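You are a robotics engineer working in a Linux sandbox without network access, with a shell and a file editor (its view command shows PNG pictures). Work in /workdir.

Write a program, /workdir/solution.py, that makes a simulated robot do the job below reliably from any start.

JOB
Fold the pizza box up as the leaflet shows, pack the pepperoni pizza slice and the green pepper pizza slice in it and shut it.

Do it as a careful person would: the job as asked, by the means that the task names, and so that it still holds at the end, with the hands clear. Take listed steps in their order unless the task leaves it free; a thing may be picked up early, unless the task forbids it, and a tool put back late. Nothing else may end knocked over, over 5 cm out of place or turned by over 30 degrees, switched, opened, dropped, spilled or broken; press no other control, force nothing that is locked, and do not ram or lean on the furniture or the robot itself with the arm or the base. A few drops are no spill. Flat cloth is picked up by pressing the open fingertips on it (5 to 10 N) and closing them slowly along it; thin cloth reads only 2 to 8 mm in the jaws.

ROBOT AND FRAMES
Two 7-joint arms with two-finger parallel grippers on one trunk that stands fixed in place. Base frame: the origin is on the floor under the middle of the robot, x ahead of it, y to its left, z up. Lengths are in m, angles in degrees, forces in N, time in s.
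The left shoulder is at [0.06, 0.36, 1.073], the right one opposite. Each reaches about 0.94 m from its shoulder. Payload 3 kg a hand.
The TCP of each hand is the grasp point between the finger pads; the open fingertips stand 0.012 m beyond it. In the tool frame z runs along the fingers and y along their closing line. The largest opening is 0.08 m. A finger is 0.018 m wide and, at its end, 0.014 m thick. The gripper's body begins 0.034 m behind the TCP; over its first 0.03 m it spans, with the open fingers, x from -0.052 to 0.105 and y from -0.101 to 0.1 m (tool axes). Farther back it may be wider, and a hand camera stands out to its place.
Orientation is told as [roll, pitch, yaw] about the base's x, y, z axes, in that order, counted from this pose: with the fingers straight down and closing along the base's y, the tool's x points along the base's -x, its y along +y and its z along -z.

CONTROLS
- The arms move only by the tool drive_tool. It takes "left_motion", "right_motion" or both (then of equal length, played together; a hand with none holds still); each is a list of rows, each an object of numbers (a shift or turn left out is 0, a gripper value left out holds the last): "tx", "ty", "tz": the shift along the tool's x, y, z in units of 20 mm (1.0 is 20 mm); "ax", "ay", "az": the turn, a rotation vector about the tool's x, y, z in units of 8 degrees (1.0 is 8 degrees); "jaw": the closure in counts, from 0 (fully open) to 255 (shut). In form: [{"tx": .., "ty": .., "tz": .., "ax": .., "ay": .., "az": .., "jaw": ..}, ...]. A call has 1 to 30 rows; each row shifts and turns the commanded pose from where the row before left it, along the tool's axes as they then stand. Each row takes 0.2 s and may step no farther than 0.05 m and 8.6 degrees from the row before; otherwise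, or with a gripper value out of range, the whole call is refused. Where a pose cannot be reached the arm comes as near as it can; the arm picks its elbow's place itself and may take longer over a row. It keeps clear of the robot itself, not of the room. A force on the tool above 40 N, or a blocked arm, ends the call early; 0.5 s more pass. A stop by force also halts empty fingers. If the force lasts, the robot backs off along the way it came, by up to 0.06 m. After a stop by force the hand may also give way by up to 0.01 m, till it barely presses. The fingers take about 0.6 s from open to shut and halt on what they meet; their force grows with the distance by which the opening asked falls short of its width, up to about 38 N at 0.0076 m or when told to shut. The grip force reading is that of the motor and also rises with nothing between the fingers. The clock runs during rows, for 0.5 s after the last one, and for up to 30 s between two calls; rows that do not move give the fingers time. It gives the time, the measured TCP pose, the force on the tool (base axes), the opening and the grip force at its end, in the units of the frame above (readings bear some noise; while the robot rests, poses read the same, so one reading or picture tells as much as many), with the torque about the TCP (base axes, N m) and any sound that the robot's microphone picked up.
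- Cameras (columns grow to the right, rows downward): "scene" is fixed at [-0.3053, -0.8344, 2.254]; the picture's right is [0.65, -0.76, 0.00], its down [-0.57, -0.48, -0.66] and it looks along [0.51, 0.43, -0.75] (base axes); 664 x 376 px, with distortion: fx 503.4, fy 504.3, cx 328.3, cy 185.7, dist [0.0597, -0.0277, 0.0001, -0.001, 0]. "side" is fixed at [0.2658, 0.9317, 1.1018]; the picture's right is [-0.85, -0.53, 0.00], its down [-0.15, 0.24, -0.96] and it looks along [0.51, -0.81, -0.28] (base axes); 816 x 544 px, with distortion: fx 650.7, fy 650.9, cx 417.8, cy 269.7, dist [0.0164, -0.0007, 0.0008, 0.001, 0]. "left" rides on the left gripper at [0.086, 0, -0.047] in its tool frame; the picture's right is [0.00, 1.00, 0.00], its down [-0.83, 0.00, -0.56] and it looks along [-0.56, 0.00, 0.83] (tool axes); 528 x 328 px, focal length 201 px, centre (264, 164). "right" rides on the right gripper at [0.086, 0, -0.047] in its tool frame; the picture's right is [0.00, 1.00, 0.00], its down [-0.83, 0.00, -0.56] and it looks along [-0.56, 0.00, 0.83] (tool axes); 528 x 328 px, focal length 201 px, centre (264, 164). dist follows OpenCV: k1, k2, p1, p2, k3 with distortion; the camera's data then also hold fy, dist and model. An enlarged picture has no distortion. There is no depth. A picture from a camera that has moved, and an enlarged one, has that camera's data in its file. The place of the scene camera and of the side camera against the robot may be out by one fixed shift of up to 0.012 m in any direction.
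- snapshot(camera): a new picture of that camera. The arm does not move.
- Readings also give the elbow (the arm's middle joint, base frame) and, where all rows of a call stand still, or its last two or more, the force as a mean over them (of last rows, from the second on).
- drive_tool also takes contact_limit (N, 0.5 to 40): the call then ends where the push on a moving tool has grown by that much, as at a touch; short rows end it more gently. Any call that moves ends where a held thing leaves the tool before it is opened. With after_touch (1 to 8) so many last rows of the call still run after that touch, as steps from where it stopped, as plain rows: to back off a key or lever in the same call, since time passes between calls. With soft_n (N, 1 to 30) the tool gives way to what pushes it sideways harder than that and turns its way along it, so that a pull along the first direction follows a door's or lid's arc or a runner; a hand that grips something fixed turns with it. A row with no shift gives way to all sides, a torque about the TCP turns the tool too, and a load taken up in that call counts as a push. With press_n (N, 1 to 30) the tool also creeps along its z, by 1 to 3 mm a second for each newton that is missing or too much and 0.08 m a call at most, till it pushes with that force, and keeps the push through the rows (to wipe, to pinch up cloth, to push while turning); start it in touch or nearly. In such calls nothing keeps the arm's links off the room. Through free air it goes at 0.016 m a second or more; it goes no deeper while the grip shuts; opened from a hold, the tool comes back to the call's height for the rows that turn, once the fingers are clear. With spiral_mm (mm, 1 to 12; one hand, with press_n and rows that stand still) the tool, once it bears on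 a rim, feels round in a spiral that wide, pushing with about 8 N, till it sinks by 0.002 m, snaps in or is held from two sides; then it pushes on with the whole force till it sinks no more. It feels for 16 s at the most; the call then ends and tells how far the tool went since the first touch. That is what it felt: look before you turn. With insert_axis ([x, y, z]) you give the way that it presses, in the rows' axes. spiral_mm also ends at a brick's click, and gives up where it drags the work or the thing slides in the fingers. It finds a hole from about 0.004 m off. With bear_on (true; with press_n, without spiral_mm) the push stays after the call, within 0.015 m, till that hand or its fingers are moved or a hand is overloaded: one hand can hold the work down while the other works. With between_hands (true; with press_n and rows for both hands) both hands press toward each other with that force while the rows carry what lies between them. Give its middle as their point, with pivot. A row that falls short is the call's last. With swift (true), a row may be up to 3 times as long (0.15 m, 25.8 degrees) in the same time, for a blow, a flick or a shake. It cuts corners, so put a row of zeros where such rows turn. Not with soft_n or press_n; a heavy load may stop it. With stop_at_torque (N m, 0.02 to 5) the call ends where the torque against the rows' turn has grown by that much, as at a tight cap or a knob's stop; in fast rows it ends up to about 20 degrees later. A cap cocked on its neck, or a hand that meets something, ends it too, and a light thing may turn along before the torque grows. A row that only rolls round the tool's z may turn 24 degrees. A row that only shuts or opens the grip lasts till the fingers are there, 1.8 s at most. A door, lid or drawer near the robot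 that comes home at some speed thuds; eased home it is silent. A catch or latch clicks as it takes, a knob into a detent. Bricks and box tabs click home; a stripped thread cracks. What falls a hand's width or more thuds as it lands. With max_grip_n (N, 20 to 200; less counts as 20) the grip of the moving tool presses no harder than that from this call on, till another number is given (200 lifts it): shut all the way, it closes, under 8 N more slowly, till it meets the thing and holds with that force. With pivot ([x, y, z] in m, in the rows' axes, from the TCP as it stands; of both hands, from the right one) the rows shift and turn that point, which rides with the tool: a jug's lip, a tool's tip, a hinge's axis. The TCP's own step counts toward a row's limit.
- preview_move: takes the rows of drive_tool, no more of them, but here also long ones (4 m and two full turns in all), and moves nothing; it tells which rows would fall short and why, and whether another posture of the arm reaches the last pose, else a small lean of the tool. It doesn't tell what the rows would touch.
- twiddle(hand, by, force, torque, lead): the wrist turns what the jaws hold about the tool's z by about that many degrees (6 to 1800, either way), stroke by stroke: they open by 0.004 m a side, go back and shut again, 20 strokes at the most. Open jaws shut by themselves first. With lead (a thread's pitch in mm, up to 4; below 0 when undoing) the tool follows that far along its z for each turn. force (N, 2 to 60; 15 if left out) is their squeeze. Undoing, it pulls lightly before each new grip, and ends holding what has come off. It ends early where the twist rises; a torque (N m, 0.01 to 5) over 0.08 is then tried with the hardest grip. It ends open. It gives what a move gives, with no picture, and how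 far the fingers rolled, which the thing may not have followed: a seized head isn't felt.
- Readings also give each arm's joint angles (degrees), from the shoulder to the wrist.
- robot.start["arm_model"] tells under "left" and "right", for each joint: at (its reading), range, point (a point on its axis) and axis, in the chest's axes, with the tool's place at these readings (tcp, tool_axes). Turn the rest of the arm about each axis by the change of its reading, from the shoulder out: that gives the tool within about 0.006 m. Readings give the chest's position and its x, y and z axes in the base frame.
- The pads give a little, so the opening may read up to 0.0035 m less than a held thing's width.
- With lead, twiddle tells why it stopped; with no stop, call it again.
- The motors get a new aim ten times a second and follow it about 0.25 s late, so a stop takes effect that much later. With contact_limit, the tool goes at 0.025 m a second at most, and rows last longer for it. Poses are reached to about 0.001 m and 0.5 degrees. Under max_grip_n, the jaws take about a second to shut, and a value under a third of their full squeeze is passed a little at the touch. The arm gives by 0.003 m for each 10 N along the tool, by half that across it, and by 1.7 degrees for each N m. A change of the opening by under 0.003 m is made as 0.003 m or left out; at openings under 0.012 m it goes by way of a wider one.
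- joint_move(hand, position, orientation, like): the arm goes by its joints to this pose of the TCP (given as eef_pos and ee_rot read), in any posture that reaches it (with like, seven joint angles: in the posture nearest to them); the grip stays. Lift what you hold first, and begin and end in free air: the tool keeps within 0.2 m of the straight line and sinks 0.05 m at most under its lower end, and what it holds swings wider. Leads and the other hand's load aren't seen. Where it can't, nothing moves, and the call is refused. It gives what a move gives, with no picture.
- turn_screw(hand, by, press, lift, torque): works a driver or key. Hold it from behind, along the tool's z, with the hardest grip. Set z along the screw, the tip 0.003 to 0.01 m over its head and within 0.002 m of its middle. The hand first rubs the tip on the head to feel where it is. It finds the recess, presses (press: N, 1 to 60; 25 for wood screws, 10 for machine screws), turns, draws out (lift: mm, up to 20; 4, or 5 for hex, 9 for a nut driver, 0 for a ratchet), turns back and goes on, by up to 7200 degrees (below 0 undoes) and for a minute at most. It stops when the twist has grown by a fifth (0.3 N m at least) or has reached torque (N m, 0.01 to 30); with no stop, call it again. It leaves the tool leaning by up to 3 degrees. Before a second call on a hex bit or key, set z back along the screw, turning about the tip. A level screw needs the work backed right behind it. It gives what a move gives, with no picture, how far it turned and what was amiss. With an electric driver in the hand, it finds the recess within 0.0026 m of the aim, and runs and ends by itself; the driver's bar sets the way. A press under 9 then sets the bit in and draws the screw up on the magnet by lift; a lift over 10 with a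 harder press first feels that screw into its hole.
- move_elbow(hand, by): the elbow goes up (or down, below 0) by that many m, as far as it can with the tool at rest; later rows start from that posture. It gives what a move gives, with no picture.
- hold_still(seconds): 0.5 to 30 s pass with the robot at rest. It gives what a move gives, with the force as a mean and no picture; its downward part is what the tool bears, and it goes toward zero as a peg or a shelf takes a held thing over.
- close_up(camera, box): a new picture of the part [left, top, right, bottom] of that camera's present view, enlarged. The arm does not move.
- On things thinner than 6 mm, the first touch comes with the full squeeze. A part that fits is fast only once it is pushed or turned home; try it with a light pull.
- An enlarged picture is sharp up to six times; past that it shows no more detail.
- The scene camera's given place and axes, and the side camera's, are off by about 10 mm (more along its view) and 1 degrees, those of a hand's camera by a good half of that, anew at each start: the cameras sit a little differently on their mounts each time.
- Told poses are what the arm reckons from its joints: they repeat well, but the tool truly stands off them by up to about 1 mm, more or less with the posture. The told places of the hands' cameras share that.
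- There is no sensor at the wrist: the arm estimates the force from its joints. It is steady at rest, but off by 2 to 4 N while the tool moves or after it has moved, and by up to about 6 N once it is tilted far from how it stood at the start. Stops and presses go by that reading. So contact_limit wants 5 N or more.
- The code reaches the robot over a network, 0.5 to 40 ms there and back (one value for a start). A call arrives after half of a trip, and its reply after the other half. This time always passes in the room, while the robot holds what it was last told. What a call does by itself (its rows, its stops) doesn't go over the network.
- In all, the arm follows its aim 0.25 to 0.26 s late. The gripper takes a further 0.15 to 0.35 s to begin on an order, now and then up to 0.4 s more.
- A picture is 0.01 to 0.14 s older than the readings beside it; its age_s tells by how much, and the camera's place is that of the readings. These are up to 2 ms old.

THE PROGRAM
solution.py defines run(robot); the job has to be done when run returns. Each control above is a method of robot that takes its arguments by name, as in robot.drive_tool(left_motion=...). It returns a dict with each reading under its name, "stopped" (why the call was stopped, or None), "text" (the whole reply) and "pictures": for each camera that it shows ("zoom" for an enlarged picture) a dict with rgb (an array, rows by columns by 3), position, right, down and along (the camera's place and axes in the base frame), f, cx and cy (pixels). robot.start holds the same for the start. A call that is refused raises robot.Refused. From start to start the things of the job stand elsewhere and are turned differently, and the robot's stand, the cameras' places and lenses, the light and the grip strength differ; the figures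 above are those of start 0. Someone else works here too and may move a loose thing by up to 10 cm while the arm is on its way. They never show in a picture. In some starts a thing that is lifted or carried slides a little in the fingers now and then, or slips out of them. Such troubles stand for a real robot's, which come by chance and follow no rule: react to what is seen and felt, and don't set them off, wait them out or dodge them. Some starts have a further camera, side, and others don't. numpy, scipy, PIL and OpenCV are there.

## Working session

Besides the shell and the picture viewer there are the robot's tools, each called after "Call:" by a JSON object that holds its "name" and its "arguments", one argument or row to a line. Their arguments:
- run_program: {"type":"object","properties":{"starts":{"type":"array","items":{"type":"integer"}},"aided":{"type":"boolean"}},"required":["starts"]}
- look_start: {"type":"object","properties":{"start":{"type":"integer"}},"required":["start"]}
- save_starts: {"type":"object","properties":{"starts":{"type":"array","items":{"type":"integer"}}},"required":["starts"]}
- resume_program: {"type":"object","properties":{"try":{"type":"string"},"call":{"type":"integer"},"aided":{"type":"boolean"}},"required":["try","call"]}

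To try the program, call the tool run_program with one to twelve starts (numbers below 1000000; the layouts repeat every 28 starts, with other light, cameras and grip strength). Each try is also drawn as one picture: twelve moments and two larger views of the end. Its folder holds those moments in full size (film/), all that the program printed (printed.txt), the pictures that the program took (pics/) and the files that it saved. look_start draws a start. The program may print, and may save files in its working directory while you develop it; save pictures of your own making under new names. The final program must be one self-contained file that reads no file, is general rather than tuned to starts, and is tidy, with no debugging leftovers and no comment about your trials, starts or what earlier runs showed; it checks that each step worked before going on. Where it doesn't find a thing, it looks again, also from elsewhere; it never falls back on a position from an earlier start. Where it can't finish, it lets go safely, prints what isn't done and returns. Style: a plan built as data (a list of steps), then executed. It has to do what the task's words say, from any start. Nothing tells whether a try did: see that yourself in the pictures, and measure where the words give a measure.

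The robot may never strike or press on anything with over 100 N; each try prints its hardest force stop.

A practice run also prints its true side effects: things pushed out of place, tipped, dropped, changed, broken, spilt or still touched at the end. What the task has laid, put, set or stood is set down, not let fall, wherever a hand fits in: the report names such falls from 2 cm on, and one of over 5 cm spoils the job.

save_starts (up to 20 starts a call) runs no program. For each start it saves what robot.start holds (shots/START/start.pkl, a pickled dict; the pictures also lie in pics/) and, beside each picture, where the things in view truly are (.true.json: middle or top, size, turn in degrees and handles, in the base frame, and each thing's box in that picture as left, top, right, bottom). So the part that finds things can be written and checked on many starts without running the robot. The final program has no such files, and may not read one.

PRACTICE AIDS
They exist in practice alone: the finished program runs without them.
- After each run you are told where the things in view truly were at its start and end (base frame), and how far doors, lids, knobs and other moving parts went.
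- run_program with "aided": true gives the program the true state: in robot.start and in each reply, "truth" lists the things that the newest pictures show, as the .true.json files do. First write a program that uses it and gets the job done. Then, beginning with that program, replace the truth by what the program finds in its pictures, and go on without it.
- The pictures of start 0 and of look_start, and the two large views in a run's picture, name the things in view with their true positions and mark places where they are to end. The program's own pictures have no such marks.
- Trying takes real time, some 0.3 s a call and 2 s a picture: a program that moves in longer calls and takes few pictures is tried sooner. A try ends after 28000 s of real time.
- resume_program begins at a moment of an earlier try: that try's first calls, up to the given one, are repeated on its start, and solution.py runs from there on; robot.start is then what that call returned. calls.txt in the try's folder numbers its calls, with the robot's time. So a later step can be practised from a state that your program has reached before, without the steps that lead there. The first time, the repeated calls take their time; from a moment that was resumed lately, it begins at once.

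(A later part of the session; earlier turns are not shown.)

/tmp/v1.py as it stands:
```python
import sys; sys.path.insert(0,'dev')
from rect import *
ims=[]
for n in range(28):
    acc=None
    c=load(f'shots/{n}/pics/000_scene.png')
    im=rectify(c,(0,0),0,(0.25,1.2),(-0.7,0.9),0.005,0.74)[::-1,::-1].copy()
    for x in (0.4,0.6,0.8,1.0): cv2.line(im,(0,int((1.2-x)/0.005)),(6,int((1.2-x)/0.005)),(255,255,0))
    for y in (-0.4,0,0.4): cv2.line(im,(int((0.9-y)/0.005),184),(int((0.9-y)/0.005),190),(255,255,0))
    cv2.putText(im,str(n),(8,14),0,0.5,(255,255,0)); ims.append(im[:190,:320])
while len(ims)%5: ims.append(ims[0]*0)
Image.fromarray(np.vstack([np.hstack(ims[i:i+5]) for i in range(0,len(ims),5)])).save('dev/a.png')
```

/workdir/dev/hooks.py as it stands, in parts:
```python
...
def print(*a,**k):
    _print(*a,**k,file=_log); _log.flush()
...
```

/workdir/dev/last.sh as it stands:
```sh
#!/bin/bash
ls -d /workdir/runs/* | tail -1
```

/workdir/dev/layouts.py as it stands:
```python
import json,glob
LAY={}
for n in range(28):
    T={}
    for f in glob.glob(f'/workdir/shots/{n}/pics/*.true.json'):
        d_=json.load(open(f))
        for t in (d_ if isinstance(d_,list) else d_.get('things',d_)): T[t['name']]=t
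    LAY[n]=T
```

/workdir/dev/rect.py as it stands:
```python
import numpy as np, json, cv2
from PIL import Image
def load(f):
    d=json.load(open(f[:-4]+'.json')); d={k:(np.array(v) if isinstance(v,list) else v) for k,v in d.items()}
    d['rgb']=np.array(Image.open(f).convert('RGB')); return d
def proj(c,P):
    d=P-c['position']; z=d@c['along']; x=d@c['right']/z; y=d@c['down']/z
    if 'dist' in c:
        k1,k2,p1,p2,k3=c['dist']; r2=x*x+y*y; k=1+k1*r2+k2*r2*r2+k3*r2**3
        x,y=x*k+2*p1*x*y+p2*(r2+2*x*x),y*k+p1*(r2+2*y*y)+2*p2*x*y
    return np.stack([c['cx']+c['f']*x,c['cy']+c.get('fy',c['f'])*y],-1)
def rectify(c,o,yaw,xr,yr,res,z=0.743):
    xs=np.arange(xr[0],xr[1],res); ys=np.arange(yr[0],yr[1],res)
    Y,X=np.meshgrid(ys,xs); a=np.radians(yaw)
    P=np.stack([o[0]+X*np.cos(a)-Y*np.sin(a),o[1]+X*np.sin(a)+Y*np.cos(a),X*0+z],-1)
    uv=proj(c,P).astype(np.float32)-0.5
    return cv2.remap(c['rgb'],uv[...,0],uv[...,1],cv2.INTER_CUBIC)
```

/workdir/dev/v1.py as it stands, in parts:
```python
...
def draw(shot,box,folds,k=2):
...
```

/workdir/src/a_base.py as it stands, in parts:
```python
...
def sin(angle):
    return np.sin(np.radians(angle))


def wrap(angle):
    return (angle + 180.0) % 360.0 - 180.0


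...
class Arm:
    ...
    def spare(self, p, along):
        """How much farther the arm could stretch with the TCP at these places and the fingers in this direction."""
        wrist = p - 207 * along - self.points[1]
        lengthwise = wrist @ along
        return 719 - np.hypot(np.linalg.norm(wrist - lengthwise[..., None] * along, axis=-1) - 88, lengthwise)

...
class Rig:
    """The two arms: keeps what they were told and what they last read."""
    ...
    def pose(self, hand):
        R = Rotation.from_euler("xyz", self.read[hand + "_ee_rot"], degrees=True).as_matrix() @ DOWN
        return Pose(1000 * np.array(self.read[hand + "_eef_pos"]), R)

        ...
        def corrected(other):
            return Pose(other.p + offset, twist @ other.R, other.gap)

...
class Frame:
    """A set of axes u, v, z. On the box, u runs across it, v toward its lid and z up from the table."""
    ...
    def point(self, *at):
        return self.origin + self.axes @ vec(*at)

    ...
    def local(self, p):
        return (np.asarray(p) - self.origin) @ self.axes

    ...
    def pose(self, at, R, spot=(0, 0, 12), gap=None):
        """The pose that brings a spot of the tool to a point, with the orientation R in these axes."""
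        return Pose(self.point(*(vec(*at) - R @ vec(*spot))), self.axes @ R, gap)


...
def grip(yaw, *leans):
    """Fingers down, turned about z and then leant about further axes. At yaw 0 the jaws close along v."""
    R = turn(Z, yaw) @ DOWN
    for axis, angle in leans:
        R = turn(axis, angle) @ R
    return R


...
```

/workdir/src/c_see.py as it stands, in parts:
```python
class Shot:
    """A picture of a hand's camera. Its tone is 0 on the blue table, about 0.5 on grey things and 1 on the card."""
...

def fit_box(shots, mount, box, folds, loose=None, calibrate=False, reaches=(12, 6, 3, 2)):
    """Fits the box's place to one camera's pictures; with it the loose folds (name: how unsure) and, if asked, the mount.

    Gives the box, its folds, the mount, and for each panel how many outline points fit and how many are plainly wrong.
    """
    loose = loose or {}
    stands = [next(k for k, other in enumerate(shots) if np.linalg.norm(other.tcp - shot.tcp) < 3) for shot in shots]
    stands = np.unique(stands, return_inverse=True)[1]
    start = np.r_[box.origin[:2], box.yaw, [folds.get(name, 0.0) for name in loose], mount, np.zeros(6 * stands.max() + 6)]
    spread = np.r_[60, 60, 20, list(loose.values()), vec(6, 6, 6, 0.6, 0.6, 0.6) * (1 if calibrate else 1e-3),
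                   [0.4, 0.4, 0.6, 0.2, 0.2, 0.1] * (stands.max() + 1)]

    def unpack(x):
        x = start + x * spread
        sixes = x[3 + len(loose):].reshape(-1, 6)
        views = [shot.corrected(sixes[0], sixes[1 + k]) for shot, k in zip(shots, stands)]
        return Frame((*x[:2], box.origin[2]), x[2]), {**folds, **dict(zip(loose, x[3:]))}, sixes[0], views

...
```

Call:
{"name": "resume_program", "arguments": {
  "try": "runs/067_start1",
  "call": 149,
  "aided": true
}}

```text
start 1: the program ran to its end; ended at 563 s after 211 calls; force stops 0; side effects: none; picture: runs/068_start1/film.png
truly, at the start (base frame, m): pizza box middle [0.642, 0.087, 0.741], turned -3.0 degrees; pepperoni pizza slice middle [0.618, -0.292, 0.761], turned -115.0 degrees; pizza box inside top [0.642, 0.088, 0.743], turned -3.0 degrees; green pepper pizza slice middle [0.759, -0.367, 0.761], turned -120.0 degrees; pizza box left back ear middle [0.532, 0.212, 0.741], turned to 0.0 degrees (shut 90.0, open 0.0); pizza box back wall middle [0.648, 0.207, 0.741], turned to -0.0 degrees (shut 90.0, open 0.0); pizza box left side middle [0.526, 0.092, 0.741], turned to 0.0 degrees (shut 90.0, open 0.0); pizza box left lid wing middle [0.548, 0.331, 0.741], turned to 0.0 degrees (shut 90.0, open 0.0); pizza box lid middle [0.653, 0.323, 0.741], turned to 0.0 degrees (shut 90.0, open 0.0); pizza box right back ear middle [0.763, 0.201, 0.741], turned to 0.0 degrees (shut 90.0, open 0.0); pizza box right side middle [0.757, 0.081, 0.741], turned to 0.0 degrees (shut 90.0, open 0.0); pizza box left front ear middle [0.521, -0.03, 0.741], turned to -0.0 degrees (shut 90.0, open 0.0); serving board middle [0.688, -0.329, 0.746], turned -118.0 degrees; pizza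 box front wall middle [0.636, -0.034, 0.741], turned to -0.0 degrees (shut 90.0, open 0.0); pizza box wall top middle [0.635, -0.061, 0.741], turned to -0.0 degrees (shut 90.0, open 0.0); pizza box right lid wing middle [0.759, 0.321, 0.741], turned to 0.0 degrees (shut 90.0, open 0.0)
truly, at the end (base frame, m): pizza box middle [0.639, 0.088, 0.742], turned -3.0 degrees; pepperoni pizza slice middle [0.618, -0.292, 0.761], turned -115.0 degrees; pizza box inside top [0.639, 0.089, 0.743], turned -3.0 degrees; green pepper pizza slice middle [0.759, -0.367, 0.761], turned -120.0 degrees; pizza box wall top middle [0.633, -0.006, 0.79], turned to 79.6 degrees (shut 90.0, open 0.0); pizza box left back ear middle [0.58, 0.187, 0.766], turned to 84.3 degrees (shut 90.0, open 0.0); pizza box left front ear middle [0.571, -0.002, 0.766], turned to 89.6 degrees (shut 90.0, open 0.0); pizza box inner wall middle [0.634, -0.002, 0.767], turned to 99.4 degrees (shut 90.0, open 0.0); pizza box front wall middle [0.633, -0.009, 0.766], turned to 89.5 degrees (shut 90.0, open 0.0); pizza box left side middle [0.547, 0.093, 0.766], turned to 89.4 degrees (shut 90.0, open 0.0); pizza box right front ear middle [0.696, -0.009, 0.766], turned to 89.6 degrees (shut 90.0, open 0.0); pizza box back wall middle [0.646, 0.208, 0.742], turned to -0.0 degrees (shut 90.0, open 0.0); pizza box right back ear middle [0.709, 0.18, 0.766], turned to 84.5 degrees (shut 90.0, open 0.0); pizza box right side middle [0.731, 0.082, 0.766], turned to 88.9 degrees (shut 90.0, open 0.0); pizza box left lid wing middle [0.547, 0.333, 0.742], turned to 0.0 degrees (shut 90.0, open 0.0); pizza box lid middle [0.652, 0.324, 0.741], turned to 0.0 degrees (shut 90.0, open 0.0)
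truly, parts that move: pizza box left back ear turns from 90 (shut) to 0 (open) degrees: 0 at the start, -4.3 to 143 on the way, 84.3 at the end; pizza box back wall turns from 90 (shut) to 0 (open) degrees: -0 at the start, -0.4 to 0.2 on the way, -0 at the end; pizza box left side turns from 90 (shut) to 0 (open) degrees: 0 at the start, 0 to 136.6 on the way, 89.4 at the end; pizza box left lid wing turns from 90 (shut) to 0 (open) degrees: 0 at the start, 0 to 0 on the way, 0 at the end; pizza box lid turns from 90 (shut) to 0 (open) degrees: 0 at the start, -0.2 to 0.3 on the way, 0 at the end; pizza box right back ear turns from 90 (shut) to 0 (open) degrees: 0 at the start, -11.4 to 144.6 on the way, 84.5 at the end; pizza box right side turns from 90 (shut) to 0 (open) degrees: 0 at the start, 0 to 140 on the way, 88.9 at the end; pizza box left front ear turns from 90 (shut) to 0 (open) degrees: -0 at the start, -4.3 to 149.4 on the way, 89.6 at the end
```

```bash
cd /workdir; d=$(dev/last.sh); echo $d; grep -v '^  [0-9]* -\?[0-9]* [0-9]* [0-9]* l' $d/log.txt | cut -c1-220
```

```text
/workdir/runs/068_start1
LOOK 151 l [654.  87.  -3.] moved 4.2 err [1.1 1.2 0. ] [95  0] Lside=83 | Lside=81
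  160 pressed l [ 48.6   0.  -44.9   2.8] e [ 5.  -1.1 15.3] F [ 3. -1. 23.] w 79.6 0 err [-0.2  0.9  0. ] Lside=81
LOOK 184 l [649.  88.  -3.] moved 2.8 err [1.5 1.  0.1] [94  0] Lside=83 Rside=15 | Lside=81 Rside=16
  191 pressed l [ 48.4  -0.3 -45.2   2.3] e [ 4.7 -1.1 15.4] F [ 3. -1. 23.] w 79.6 0 err [ 1.9  0.6 -0.2] Lside=81 Rside=16
LOOK 221 l [644.  88.  -3.] moved 4.4 err [ 1.1  1.2 -0.1] [90  0] Lside=83 Rside=38 | Lside=81 Rside=37
  228 pressed l [ 47.5  -0.2 -46.1   2.6] e [ 4.4 -1.  14. ] F [ 3. -1. 21.] w 79.6 0 err [ 1.1  1.  -0.1] Lside=81 Rside=37
  250 held l [-18.   14.8 -46.2   0.7] e [ 4.  -1.  14.4] F [ 3.  0. 23.] w 17.5 8 err [ 1.8  1.5 -0.1] Lside=81 Rbear=-11 Rfear=-11 Rside=140
LOOK 255 l [642.  92.  -3.] moved 4.9 err [3.  5.1 0. ] [174   0] Lside=82 Rside=86 | Lside=81 Rside=84
STATE 255 sides
CAL 264 right [ 1.  -0.  -0.8 -0.1  0.3 -0.3] err [-1.2  1.7  0.5]
STATE 264 cal
LOOK 267 r [635.  88.  -3.] moved 2.3 err [-3.1  0.5  0.5] [129   0] Lside=82 Rside=84 | Lside=81 Rside=84
LOOK 273 l [639.  89.  -4.] moved 5.0 err [ 0.2  1.9 -0.2] [177   2] Lside=80 Rside=83 | Lside=81 Rside=83
  277 left back ear l [-60.4  72.6  16.5] e [ 0.1 -0.2  0.1] F [-0.  0.  0.] w 0.0 16 err [ 0.2  1.9 -0.2] Lbear=143 Lside=82 Rside=83
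LOOK 279 l [639.  89.  -3.] moved 0.9 err [ 0.1  1.4 -0. ] [190   0] Lbear=86 Lside=78 Rside=83 | Lbear=84 Lside=78 Rside=83
LOOK 282 l [640.  88.  -3.] moved 1.8 err [1.2 1.  0.3] [162   0] Lbear=86 Lside=78 Rside=83 | Lside=78 Rside=83
  286 right back ear l [58.7 73.2 15.7] e [-0.5  0.4  0.2] F [-0.  0. -0.] w 0.0 17 err [1.2 1.  0.3] Lbear=84 Lside=78 Rbear=144 Rside=81
LOOK 288 l [639.  88.  -3.] moved 0.8 err [0.8 0.9 0.1] [158   0] Lbear=86 Lside=78 Rbear=86 Rside=80 | Lbear=84 Lside=78 Rbear=85 Rside=80
STATE 290 back ears
LOOK 295 l [638.  88.  -3.] moved 1.8 err [-0.9  0.9  0. ] [128   0] Lbear=86 Lside=77 Rbear=86 Rside=80 | Lbear=84 Lside=78 Rbear=85 Rside=80
LOOK 301 r [636.  89.  -3.] moved 2.3 err [-2.7  1.2  0.1] [131   0] Lbear=86 Lside=77 Rbear=86 Rside=80 | Lbear=84 Lside=78 Rbear=85 Rside=80
  305 left front ear r [-61.8 -72.8  18. ] e [-0.1 -0.2  0.5] F [ 1.  1. -0.] w 0.0 14 err [-2.7  1.2  0.1] Lbear=84 Lfear=149 Lside=80 Rbear=85 Rside=80
LOOK 307 r [637.  88.  -3.] moved 1.5 err [-1.7  1.1  0.4] [136   0] Lbear=86 Lfear=86 Lside=77 Rbear=86 Rside=81 | Lbear=84 Lfear=88 Lside=77 Rbear=85 Rside=80
LOOK 310 r [635.  87.  -3.] moved 1.8 err [-2.6  0.   0.4] [126   0] Lbear=86 Lfear=86 Lside=77 Rbear=86 Rside=81 | Lbear=84 Lside=77 Rbear=85 Rside=80
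  314 right front ear r [ 59.3 -73.   16.6] e [-0.6 -0.1  0.3] F [1. 0. 0.] w 0.0 13 err [-2.4  0.   0.6] Lbear=84 Lfear=88 Lside=77 Rbear=85 Rfear=144 Rside=82
LOOK 316 r [635.  88.  -3.] moved 1.5 err [-3.2  0.4  0.3] [123   0] Lbear=87 Lfear=86 Lside=78 Rbear=86 Rfear=86 Rside=81 | Lbear=84 Lfear=88 Lside=77 Rbear=85 Rfear=85 Rside=80
STATE 318 front ears
LOOK 323 l [638.  87.  -3.] moved 4.4 err [ 0.4 -0.5 -0. ] [89  0] Lfear=86 Lside=79 Rfear=86 Rside=80 | Lfear=88 Lside=77 Rfear=85 Rside=80
  331 near r [ -50.4 -224.    26.8] e [-0.4  0.3  0. ] F [2. 1. 0.] w 19.9 0 err [ 2.4 -1.   0. ] Lfear=88 Lside=76 Rfear=85 Rside=80
  333 edge r [ -49.5 -218.3   26.4] e [ 0.5 -1.4 -0.4] F [ 2. -0. -0.] w 19.1 0 err [ 2.3 -2.6 -0.3] Lfear=88 Lside=76 Rfear=85 Rside=80
  336 down r [ -49.  -206.4   26.2] e [ 0.9 -3.4  0.4] F [ 2. -5.  1.] w 18.3 0 err [-0.2 -4.5 -0. ] fwall=12 innerwall=10 Lfear=88 Lside=90 Rfear=85 Rside=80 walltop=11
  338 up r [ -50.  -120.9   82.8] e [ 0.  -0.7  1. ] F [ 1. -0.  1.] w 19.5 0 err [-0.6 -4.2 -0.2] fwall=81 innerwall=7 Lfear=89 Lside=90 Rfear=88 Rside=80 walltop=8
  340 over r [-49.8 -95.1  51.3] e [ 0.2 -0.3  1.7] F [3. 1. 4.] w 58.9 1 err [-0.8 -4.  -0.3] fwall=91 innerwall=13 Lfear=97 Lside=90 Rfear=95 Rside=80 walltop=36
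STOP 342 drive_tool stopped in row 3 (right hand): the held thing left the tool; the commanded pose is now the measured one
STOP 343 drive_tool stopped in row 2 (right hand): the held thing left the tool; the commanded pose is now the measured one
  347 rolled r [-49.7 -85.7  16.1] e [0.3 2.3 3.1] F [-1.  6.  4.] w 21.1 3 err [-1.7 -2.8 -0.3] fwall=89 innerwall=70 Lfear=90 Lside=90 Rfear=90 Rside=89 walltop=91
  350 rock r [-49.6 -88.2  16.6] e [0.4 1.7 0.5] F [1. 9. 1.] w 16.4 21 err [-1.5 -1.6 -0.2] fwall=90 innerwall=110 Lfear=90 Lside=89 Rfear=90 Rside=88 walltop=70
SOUND 351 heard: click, click
  352 rock r [-49.1 -92.3  14.4] e [0.8 0.7 1.9] F [-3.  4.  5.] w 9.4 21 err [-1.6 -1.2 -0.2] fwall=90 innerwall=100 Lfear=90 Lside=89 Rfear=90 Rside=89 walltop=80
  354 rock r [-49.  -92.7  14.2] e [0.9 0.8 5.7] F [-5.  2. 13.] w 9.7 21 err [-1.6 -1.2 -0.2] fwall=90 innerwall=100 Lfear=90 Lside=89 Rfear=90 Rside=89 walltop=80
LOOK 360 r [636.  89.  -3.] moved 3.6 err [-2.7  0.9  0.5] [87  0] fwall=89 innerwall=100 Lfear=90 Lside=91 Rfear=90 Rside=90 walltop=80 | fwall=90 innerwall=99 Lfear=90 Lside=89 Rfear=90 Rside=89 walltop=80
STATE 360 front
```

```bash
cd /workdir; cat > dev/v9.py <<'EOF'
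exec(open('/workdir/dev/v1.py').read())
import glob
def load(run,n):
    d=pickle.load(open(glob.glob(f'/workdir/runs/{run}_*/shot{n:03d}.pkl')[0],'rb'))
    d['shot']=Shot(d['hand'],d['pic'],d['tcp']); d['B']=Frame(*d['box']); d['TB']=d['true'] and Frame(*d['true'])
    M={'lid flap':'flap','left lid wing':'left wing','right lid wing':'right wing'}
    d['tf']={M.get(k,k):t['now'] for k,t in d['T'].items() if 'now' in t}
    return d
def err(B,T): return np.r_[T.local(B.origin)[:2],wrap(B.yaw-T.yaw)]
if __name__=='__main__' and len(sys.argv)>2:
    ims=[]
    for n in sys.argv[2:]:
        d=load(sys.argv[1],int(n)); T=d['TB'] or d['B']
        loose={k:2. for k,a in d['folds'].items() if a}
        for g,f in((d['B'],d['folds']),(T,{**d['folds'],**d['tf']})):
            B,F,_,fits=fit_box([d['shot']],d['mount'],g,f,loose); print(n,err(B,T),sum(fits.values()))
        ims.append(draw(d['shot'].corrected(d['mount']),T,{**d['folds'],**d['tf']},1.5))
    cv2.imwrite('/workdir/dev/a.png',np.vstack([np.hstack((ims+[0*ims[0]])[i:i+2]) for i in range(0,len(ims),2)])[...,::-1])
EOF
python3 dev/v9.py 068 255 279 307 360; ls runs/068_start1/shot2[56]*
```

```text
255 [2.97 5.1  0.03] [174   0]
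255 [2.87 4.56 0.03] [176   0]
279 [ 0.08  1.36 -0.  ] [190   0]
279 [0.28 1.35 0.07] [188   0]
307 [-1.72  1.08  0.41] [136   0]
307 [-1.6   1.19  0.39] [137   0]
360 [-2.72  0.93  0.49] [87  1]
360 [-2.71  1.    0.51] [87  0]
runs/068_start1/shot255.pkl
runs/068_start1/shot258.pkl
runs/068_start1/shot260.pkl
runs/068_start1/shot262.pkl
runs/068_start1/shot264.pkl
runs/068_start1/shot267.pkl
```

View /workdir/dev/a.png

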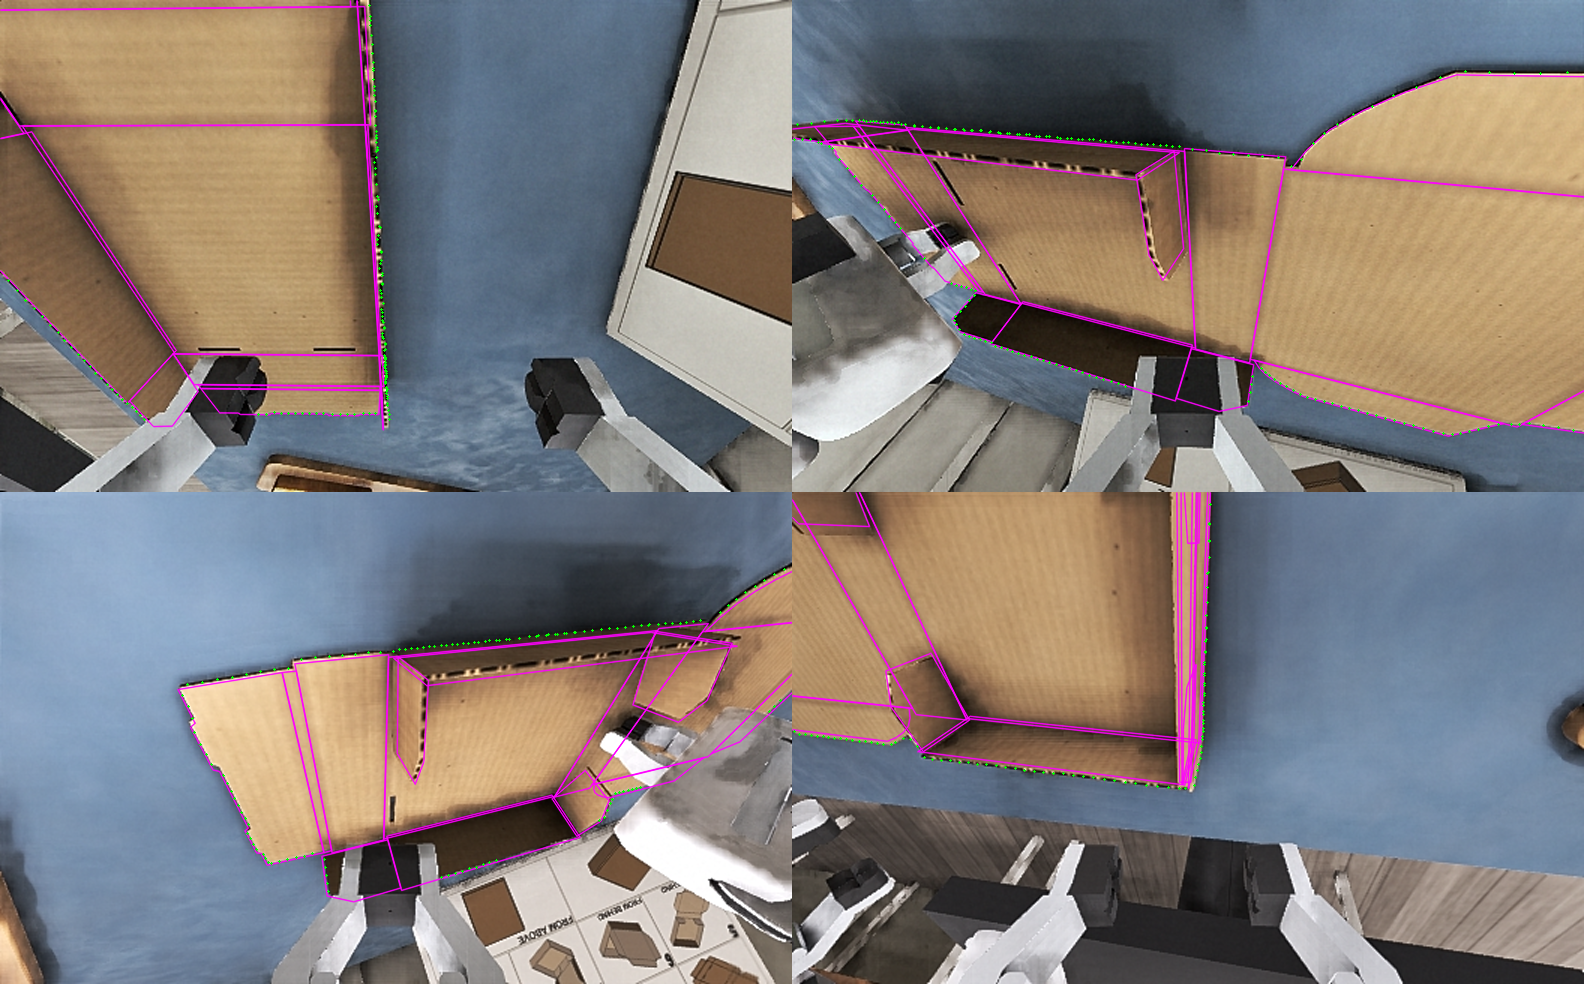

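```bash
cd /workdir; python3 - <<'EOF'
s=open('src/c_see.py').read()
s=s.replace("def fit_box(shots, mount, box, folds, loose=None, calibrate=False, reaches=(12, 6, 3, 2)):","def fit_box(shots, mount, box, folds, loose=None, calibrate=False, reaches=(12, 6, 3, 2), unsure=(60, 20)):")
s=s.replace("spread = np.r_[60, 60, 20, list","spread = np.r_[unsure[0], unsure, list")
open('src/c_see.py','w').write(s)
EOF
cat > dev/v10.py <<'EOF'
sys=__import__('sys'); exec(open('/workdir/dev/v9.py').read())
C=[load('068',n) for n in(258,260,262,264)]; T=C[-1]['TB']; f=C[0]['folds']; print(f,[c['tcp'].round() for c in C])
for un,g in(((60,20),T),((1.5,0.15),T),((1.5,0.15),Frame(T.point(1,1,0),T.yaw+0.15)),((0.3,0.05),T)):
    B,F,m,fits=fit_box([c['shot'] for c in C],np.zeros(6),g,f,{k:5. for k in f},True,(16,8,4,2),un)
    print(un,err(B,T),m,sum(fits.values()),F)
    for n in(267,301,307,310,316,360):
        d=load('068',n); B,F,_,fits=fit_box([d['shot']],m,d['B'],d['folds'],{k:2. for k in d['folds']}); print('   ',err(B,d['TB']),end='')
    print()
for n in(151,184,221,255,273,279,282,288,295,323):
    d=load('068',n); T=d['TB']; lo={k:3. for k in d['folds']}; print(n,end='')
    for un,g in(((60,20),T),((3,1),T),((3,1),Frame(T.point(4,4,0),T.yaw+1)),((1.5,.5),T),((1.5,.5),Frame(T.point(4,4,0),T.yaw+1))):
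        B,F,_,fits=fit_box([d['shot']],d['mount'],g,{**d['folds'],**{k:v for k,v in d['tf'].items() if abs(v)>3}},lo,unsure=un); print('  ',err(B,T).round(1),end='')
    print()
EOF
python3 dev/v10.py
```

```text
{'left side': np.float64(81.64555225468823), 'right side': np.float64(85.72091023139734)} [array([643., 122., 959.]), array([643., 122., 959.]), array([643., 122., 960.]), array([540., -48., 990.])]
(60, 20) [-1.22  1.65  0.46] [ 1.02 -0.04 -0.77 -0.14  0.28 -0.28] [691   0] {'left side': np.float64(81.92370265171932), 'right side': np.float64(83.95254601304032)}
    [-3.13  0.5   0.51]    [-2.74  1.23  0.16]    [-1.73  1.07  0.42]    [-2.55  0.01  0.42]    [-3.26  0.37  0.31]    [-2.73  0.95  0.5 ]
(1.5, 0.15) [-0.95  1.38  0.12] [ 1.55 -0.11 -0.8  -0.15  0.09 -0.  ] [690   0] {'left side': np.float64(81.82260018616027), 'right side': np.float64(84.03446274714379)}
    [-2.65  0.49  0.21]    [-2.08  0.55 -0.17]    [-1.09  0.71  0.08]    [-1.79  0.66  0.1 ]    [-2.53  0.75 -0.01]    [-2.24  0.55  0.14]
(1.5, 0.15) [-0.94  1.51  0.23] [ 1.42 -0.11 -0.76 -0.15  0.15 -0.09] [691   0] {'left side': np.float64(81.81831952199718), 'right side': np.float64(84.03993335673059)}
    [-2.81  0.48  0.31]    [-2.29  0.8  -0.07]    [-1.29  0.83  0.19]    [-2.01  0.47  0.2 ]    [-2.74  0.61  0.09]    [-2.39  0.64  0.25]
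(0.3, 0.05) [-0.33  0.51  0.01] [ 1.77 -0.13 -0.92 -0.17  0.02  0.11] [692   0] {'left side': np.float64(81.59622944994092), 'right side': np.float64(84.07378904251378)}
    [-2.41  0.44  0.1 ]    [-1.84  0.22 -0.29]    [-0.9   0.52 -0.05]    [-1.45  0.85 -0.02]    [-2.18  0.82 -0.14]    [-2.01  0.45  0.03]
151   [1.1 1.2 0. ]   [1.1 1.1 0. ]   [1.2 1.4 0.1]   [1. 1. 0.]   [1.4 1.7 0.1]
184   [1.4 1.  0.1]   [1.4 1.  0.1]   [1.5 1.1 0.1]   [1.3 0.9 0.1]   [1.7 1.6 0.2]
221   [ 1.   1.2 -0.1]   [ 1.   1.2 -0.1]   [ 1.2  2.7 -0. ]   [ 0.9  1.  -0.1]   [ 1.5  3.  -0. ]
255   [2.8 3.9 0. ]   [2.7 2.8 0. ]   [2.9 4.  0. ]   [2.5 1.6 0. ]   [3.  4.  0.1]
273   [ 0.2  1.9 -0.2]   [ 0.2  1.8 -0.2]   [ 0.3  2.  -0.2]   [ 0.2  1.7 -0.2]   [ 0.7  2.3 -0.1]
279   [0.1 1.3 0. ]   [0.1 1.3 0. ]   [0.3 1.4 0. ]   [ 0.1  1.2 -0. ]   [0.6 1.7 0.1]
282   [1.2 1.  0.3]   [1.1 1.  0.3]   [1.2 1.1 0.3]   [1.  0.9 0.3]   [1.5 1.5 0.4]
288   [0.8 0.9 0.1]   [0.8 0.8 0.1]   [0.9 0.9 0.1]   [0.7 0.8 0.1]   [1.2 1.1 0.1]
295   [-0.9  0.9  0. ]   [-0.8  0.9  0. ]   [-0.6  1.   0. ]   [-0.7  0.8  0. ]   [-0.1  1.3  0.1]
323   [ 1.2 -0.5 -0.1]   [ 1.2 -0.5 -0.1]   [ 1.4 -0.4 -0.1]   [ 0.5 -0.5 -0. ]   [ 2.1  0.8 -0. ]
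```

```bash
cd /workdir; cat > /tmp/s.py <<'EOF'
exec(open('/workdir/dev/v1.py').read()); exec(open('/workdir/dev/layouts.py').read())
for n in range(28):
    r=[]
    for k in('pepperoni','green pepper'):
        t=LAY[n][k+' pizza slice']; p=1000*np.array(t['centre'][:2]); r.append('%4d %4d y%4d d%4d'%(*p,t['yaw'],np.linalg.norm(p-(60,-360))))
    b=LAY[n]['pizza box']; print('%2d'%n,'%4d %4d %4d |'%(*(1000*np.array(b['centre'][:2])),b['yaw']),' | '.join(r))
EOF
python3 /tmp/s.py; cut -c1-190 runs/062_start1/log.txt | tail -22; cut -c1-190 runs/060_start1/log.txt | tail -12
```

```text
 0  713  284 -180 |  770 -177 y  80 d 733 |  614 -141 y  75 d 595
 1  642   87   -3 |  618 -292 y-115 d 562 |  759 -367 y-120 d 699
 2  731  213   -8 |  679 -252 y -72 d 628 |  833 -210 y -77 d 787
 3  700  198   -8 |  737 -217 y -95 d 691 |  896 -240 y-100 d 844
 4  681  253   29 |  693  -55 y -88 d 702 |  853  -57 y -93 d 848
 5  660  252  -19 |  703 -234 y -13 d 655 |  747  -80 y -18 d 741
 6  691  119   36 |  704 -260 y -46 d 651 |  825 -156 y -51 d 791
 7  629  203   28 |  847  -62 y 142 d 841 |  743 -183 y 137 d 705
 8  691  179   -9 |  840 -300 y  88 d 782 |  681 -286 y  83 d 625
 9  651  179  -22 |  733 -260 y  46 d 680 |  624 -143 y  41 d 604
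10  714   93    0 |  701 -193 y -93 d 662 |  860 -209 y -98 d 814
11  692  393    8 |  841  -92 y 151 d 825 |  756 -227 y 146 d 708
12  723  166   -1 |  710 -190 y 144 d 671 |  609 -314 y 139 d 550
13  649  226   24 |  865 -125 y 123 d 838 |  726 -205 y 118 d 683
14  616   98   17 |  901 -168 y 141 d 862 |  793 -287 y 136 d 736
15  615   70  -13 |  801 -428 y  32 d 744 |  723 -288 y  27 d 666
16  571  301   -8 |  789  -85 y  75 d 779 |  637  -34 y  70 d 662
17  635  232   22 |  685 -181 y -30 d 650 |  773  -47 y -35 d 778
18  653   84   -8 |  705 -428 y  20 d 648 |  658 -275 y  15 d 604
19  687  230   -5 |  906 -234 y  62 d 855 |  770 -151 y  57 d 740
20  640  282    9 |  783  -66 y-168 d 780 |  809 -224 y-173 d 761
21  644  249    3 |  862  -58 y 175 d 856 |  839 -216 y 170 d 792
22  682  236    4 |  621 -101 y-136 d 617 |  727 -221 y-141 d 681
23  700  110   -7 |  913 -218 y  90 d 864 |  753 -211 y  85 d 708
24  616  134   -3 |  591 -345 y   1 d 531 |  598 -185 y  -4 d 565
25  703  151    0 |  754 -128 y  89 d 731 |  594 -118 y  84 d 586
26  699  178   38 |  668 -200 y -60 d 628 |  812 -129 y -65 d 786
27  663  161    3 |  778 -101 y 121 d 763 |  636 -175 y 116 d 604
  4 block r tip [  0.  106.1  24.3] err [-0.   0.3 -0.6] F [1.2 1.8 0. ] w 69.8 0.0 cl (272, 135)
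  8 (66, 80, 21, 20) l tip [ -0.  -60.4 107.1] err [-0.   0.   0.9] F [-0.1  0.6  1.2] w 80.0 0.1 cl (58, 68)
LOOK 10 f [649.6 120.4] 80.2 t 0 0.741 bwall=90 Llidwing=88 lid=64 lidflap=66 Rlidwing=88
  11 (68, 50, -6.5, 20) l tip [  0.1 -47.7 102.2] err [ 0.3 -1.3  1.7] F [ 0.  -5.6  3. ] w 51.5 2.4 cl (53, 60)
LOOK 12 f [647.4 121. ] 80.1 t 0 0.741 bwall=90 Llidwing=87 lid=68 lidflap=104 Rlidwing=87
  13 (76, 50, -6.5, 20) l tip [ -0.1 -55.5  81.9] err [ 0.1 -1.2  2. ] F [-2.3 -3.1  2.1] w 51.1 1.6 cl (73, 66)
LOOK 14 f [647.4 121. ] 80.1 t 0 0.741 bwall=89 Llidwing=88 lid=76 lidflap=104 Rlidwing=88
  15 (82, 50, -6.5, 20) l tip [ -0.  -57.8  65.3] err [ 0.3 -1.2  1.2] F [-0.3 -4.5  2.6] w 51.1 1.8 cl (79, 71)
LOOK 16 f [647.4 121. ] 80.1 t 0 0.741 bwall=89 Llidwing=88 lid=82 lidflap=104 Rlidwing=88
  17 (83, 60, 4, 12) l tip [ -0.2 -61.   65.2] err [0.1 0.2 1. ] F [-1.7  0.4  2.3] w 58.1 0.0 cl (63, 61)
LOOK 18 f [649.4 120. ] 80.1 t 0 0.741 bwall=89 Llidwing=88 lid=83 lidflap=94 Rlidwing=88
  19 (88, 60, 0, 0) l tip [  0.6 -54.9  56.9] err [ 0.2 -0.1  0.4] F [-0.8 -0.5  0.8] w 60.8 0.0 cl (35, 48)
LOOK 20 f [649. 120.] 79.9 t 0 0.741 bwall=88 Llidwing=88 lid=90 lidflap=90 Rlidwing=88
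  23 down l tip [  1.6 -47.4  47.7] err [ 0.5 -0.7  2.7] F [-1.6 -0.6  4.9] w 30.0 0.1 cl (31, 41)
LOOK 24 down [649.4 120. ] 80.1 t 0 0.741 bwall=87 Llidwing=88 lid=94 lidflap=86 Rlidwing=88
LOOK 28 up [650. 120.] 79.9 t 0 0.741 bwall=88 Llidwing=88 lid=94 lidflap=86 Rlidwing=88
LOOK 32 free [650. 120.] 79.9 t 0 0.741 bwall=88 Llidwing=88 lid=94 lidflap=86 Rlidwing=88
LOOK 21 f [648.  120.6] 80.1 t 0 0.741 bwall=90 Llidwing=87 lid=62 lidflap=85 Rlidwing=87
  22 (82, 100, 8) l tip [  9.7 -93.1  54.5] err [ 0.2 -1.8  3.7] F [-1.  -8.   5.5] w 50.3 0.5 cl (23, 82)
  22  r tip [ -9.3 110.1  26.6] err [ 0.5  2.5 -0.3] F [ 1.7  6.5 -1.8] w 69.8 0.0 cl (23, 82)
LOOK 24 f [648.  120.6] 80.1 t 0 0.741 bwall=85 Llidwing=87 lid=73 lidflap=82 Rlidwing=87
LOOK 26 f [651.  119.8] 80.0 t 0 0.741 bwall=85 Llidwing=87 lid=73 lidflap=66 Rlidwing=87
  29 down l tip [ 11.8 -73.6  59.7] err [  1.1 -10.3  13.9] F [ -0.2 -28.9  14.2] w 50.3 0.0 cl (16, 63)
  29  r tip [ -6.7 124.   24.1] err [ 2.8 13.2 -2.7] F [ 0.4 24.3 -3.1] w 69.8 0.0 cl (16, 63)
LOOK 31 down [637.6 124.4] 80.8 t 2 0.746 bwall=86 Llidwing=87 lid=77 lidflap=100 Rlidwing=87
LOOK 34 up [654.6 120. ] 80.4 t 0 0.741 bwall=78 Llidwing=84 lid=56 lidflap=84 Rlidwing=84
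CLEAR 36 (1, 62, 259, 216)
LOOK 40 free [654.6 120. ] 80.4 t 0 0.741 bwall=76? Llidwing=83 lid=55? lidflap=66? Rlidwing=83
LOOK 43 free [654.6 120. ] 80.4 t 0 0.741 bwall=76? Llidwing=83 lid=55? lidflap=66? Rlidwing=83
```

```bash
cd /workdir; cat > /tmp/s.py <<'EOF'
exec(open('/workdir/dev/v1.py').read()); exec(open('/workdir/dev/layouts.py').read())
for n in range(28):
  d=pickle.load(open(f'/workdir/shots/{n}/start.pkl','rb'))
  class R: start=d
  arm=Rig(R).arms['right']
  for k in('pepperoni','green pepper'):
    t=LAY[n][k+' pizza slice']; S=Frame((*(1000*np.array(t['centre'][:2])),752),t['yaw'])
    def sp(lean,tilt,off,h=0):
        p=S.pose((0,off,4+9*sin(abs(lean))+h),grip(90,(U,lean),(V,tilt))); return arm.spare(p.p,p.R[:,2])
    if sp(0,0,0)<15:
        print(n,k[:3],arm.points[1].round(),'v %d'%sp(0,0,0),*['L%d:%d'%(l,max(sp(l,0,0),sp(-l,0,0))) for l in(15,25,35)],'off15 %d'%max(sp(35,0,-15),sp(-35,0,15)),'tilt6',*['%d'%max(sp(s*l,t,-s*15) for s in(1,-1) for t in(6,-6)) for l in(0,15,25,35)],'off45 %d'%max(sp(s*35,t,-s*45) for s in(1,-1) for t in(6,-6)),'up60 %d'%max(sp(s*35,t,-s*15,60) for s in(1,-1) for t in(6,-6)))
EOF
python3 /tmp/s.py
```

```text
2 gre [  60. -360. 1073.] v 12 L15:61 L25:85 L35:101 off15 115 tilt6 27 76 100 115 off45 144 up60 131
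3 gre [  60. -360. 1073.] v -44 L15:2 L25:26 L35:43 off15 56 tilt6 -23 21 44 59 off45 86 up60 73
4 gre [  60. -360. 1073.] v -48 L15:-3 L25:19 L35:36 off15 49 tilt6 -26 17 39 53 off45 79 up60 67
6 gre [  60. -360. 1073.] v 8 L15:52 L25:75 L35:91 off15 104 tilt6 30 73 94 108 off45 134 up60 123
7 pep [  60. -360. 1073.] v -41 L15:0 L25:22 L35:38 off15 50 tilt6 -17 22 42 56 off45 80 up60 69
10 gre [  60. -360. 1073.] v -13 L15:32 L25:55 L35:72 off15 85 tilt6 6 51 74 88 off45 115 up60 103
11 pep [  60. -360. 1073.] v -25 L15:10 L25:29 L35:43 off15 53 tilt6 0 33 50 62 off45 82 up60 74
13 pep [  60. -360. 1073.] v -38 L15:8 L25:32 L35:49 off15 63 tilt6 -17 27 50 66 off45 93 up60 80
14 pep [  60. -360. 1073.] v -61 L15:-23 L25:-3 L35:11 off15 22 tilt6 -37 0 17 30 off45 52 up60 42
19 pep [  60. -360. 1073.] v -54 L15:-15 L25:4 L35:20 off15 31 tilt6 -30 6 25 38 off45 60 up60 51
21 pep [  60. -360. 1073.] v -56 L15:-35 L25:-25 L35:-18 off15 -14 tilt6 -30 -12 -4 0 off45 8 up60 10
21 gre [  60. -360. 1073.] v 8 L15:23 L25:30 L35:34 off15 37 tilt6 32 46 51 53 off45 58 up60 63
23 pep [  60. -360. 1073.] v -64 L15:-15 L25:8 L35:26 off15 40 tilt6 -46 1 25 41 off45 70 up60 55
26 gre [  60. -360. 1073.] v 13 L15:61 L25:85 L35:101 off15 115 tilt6 30 78 101 116 off45 145 up60 132
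```

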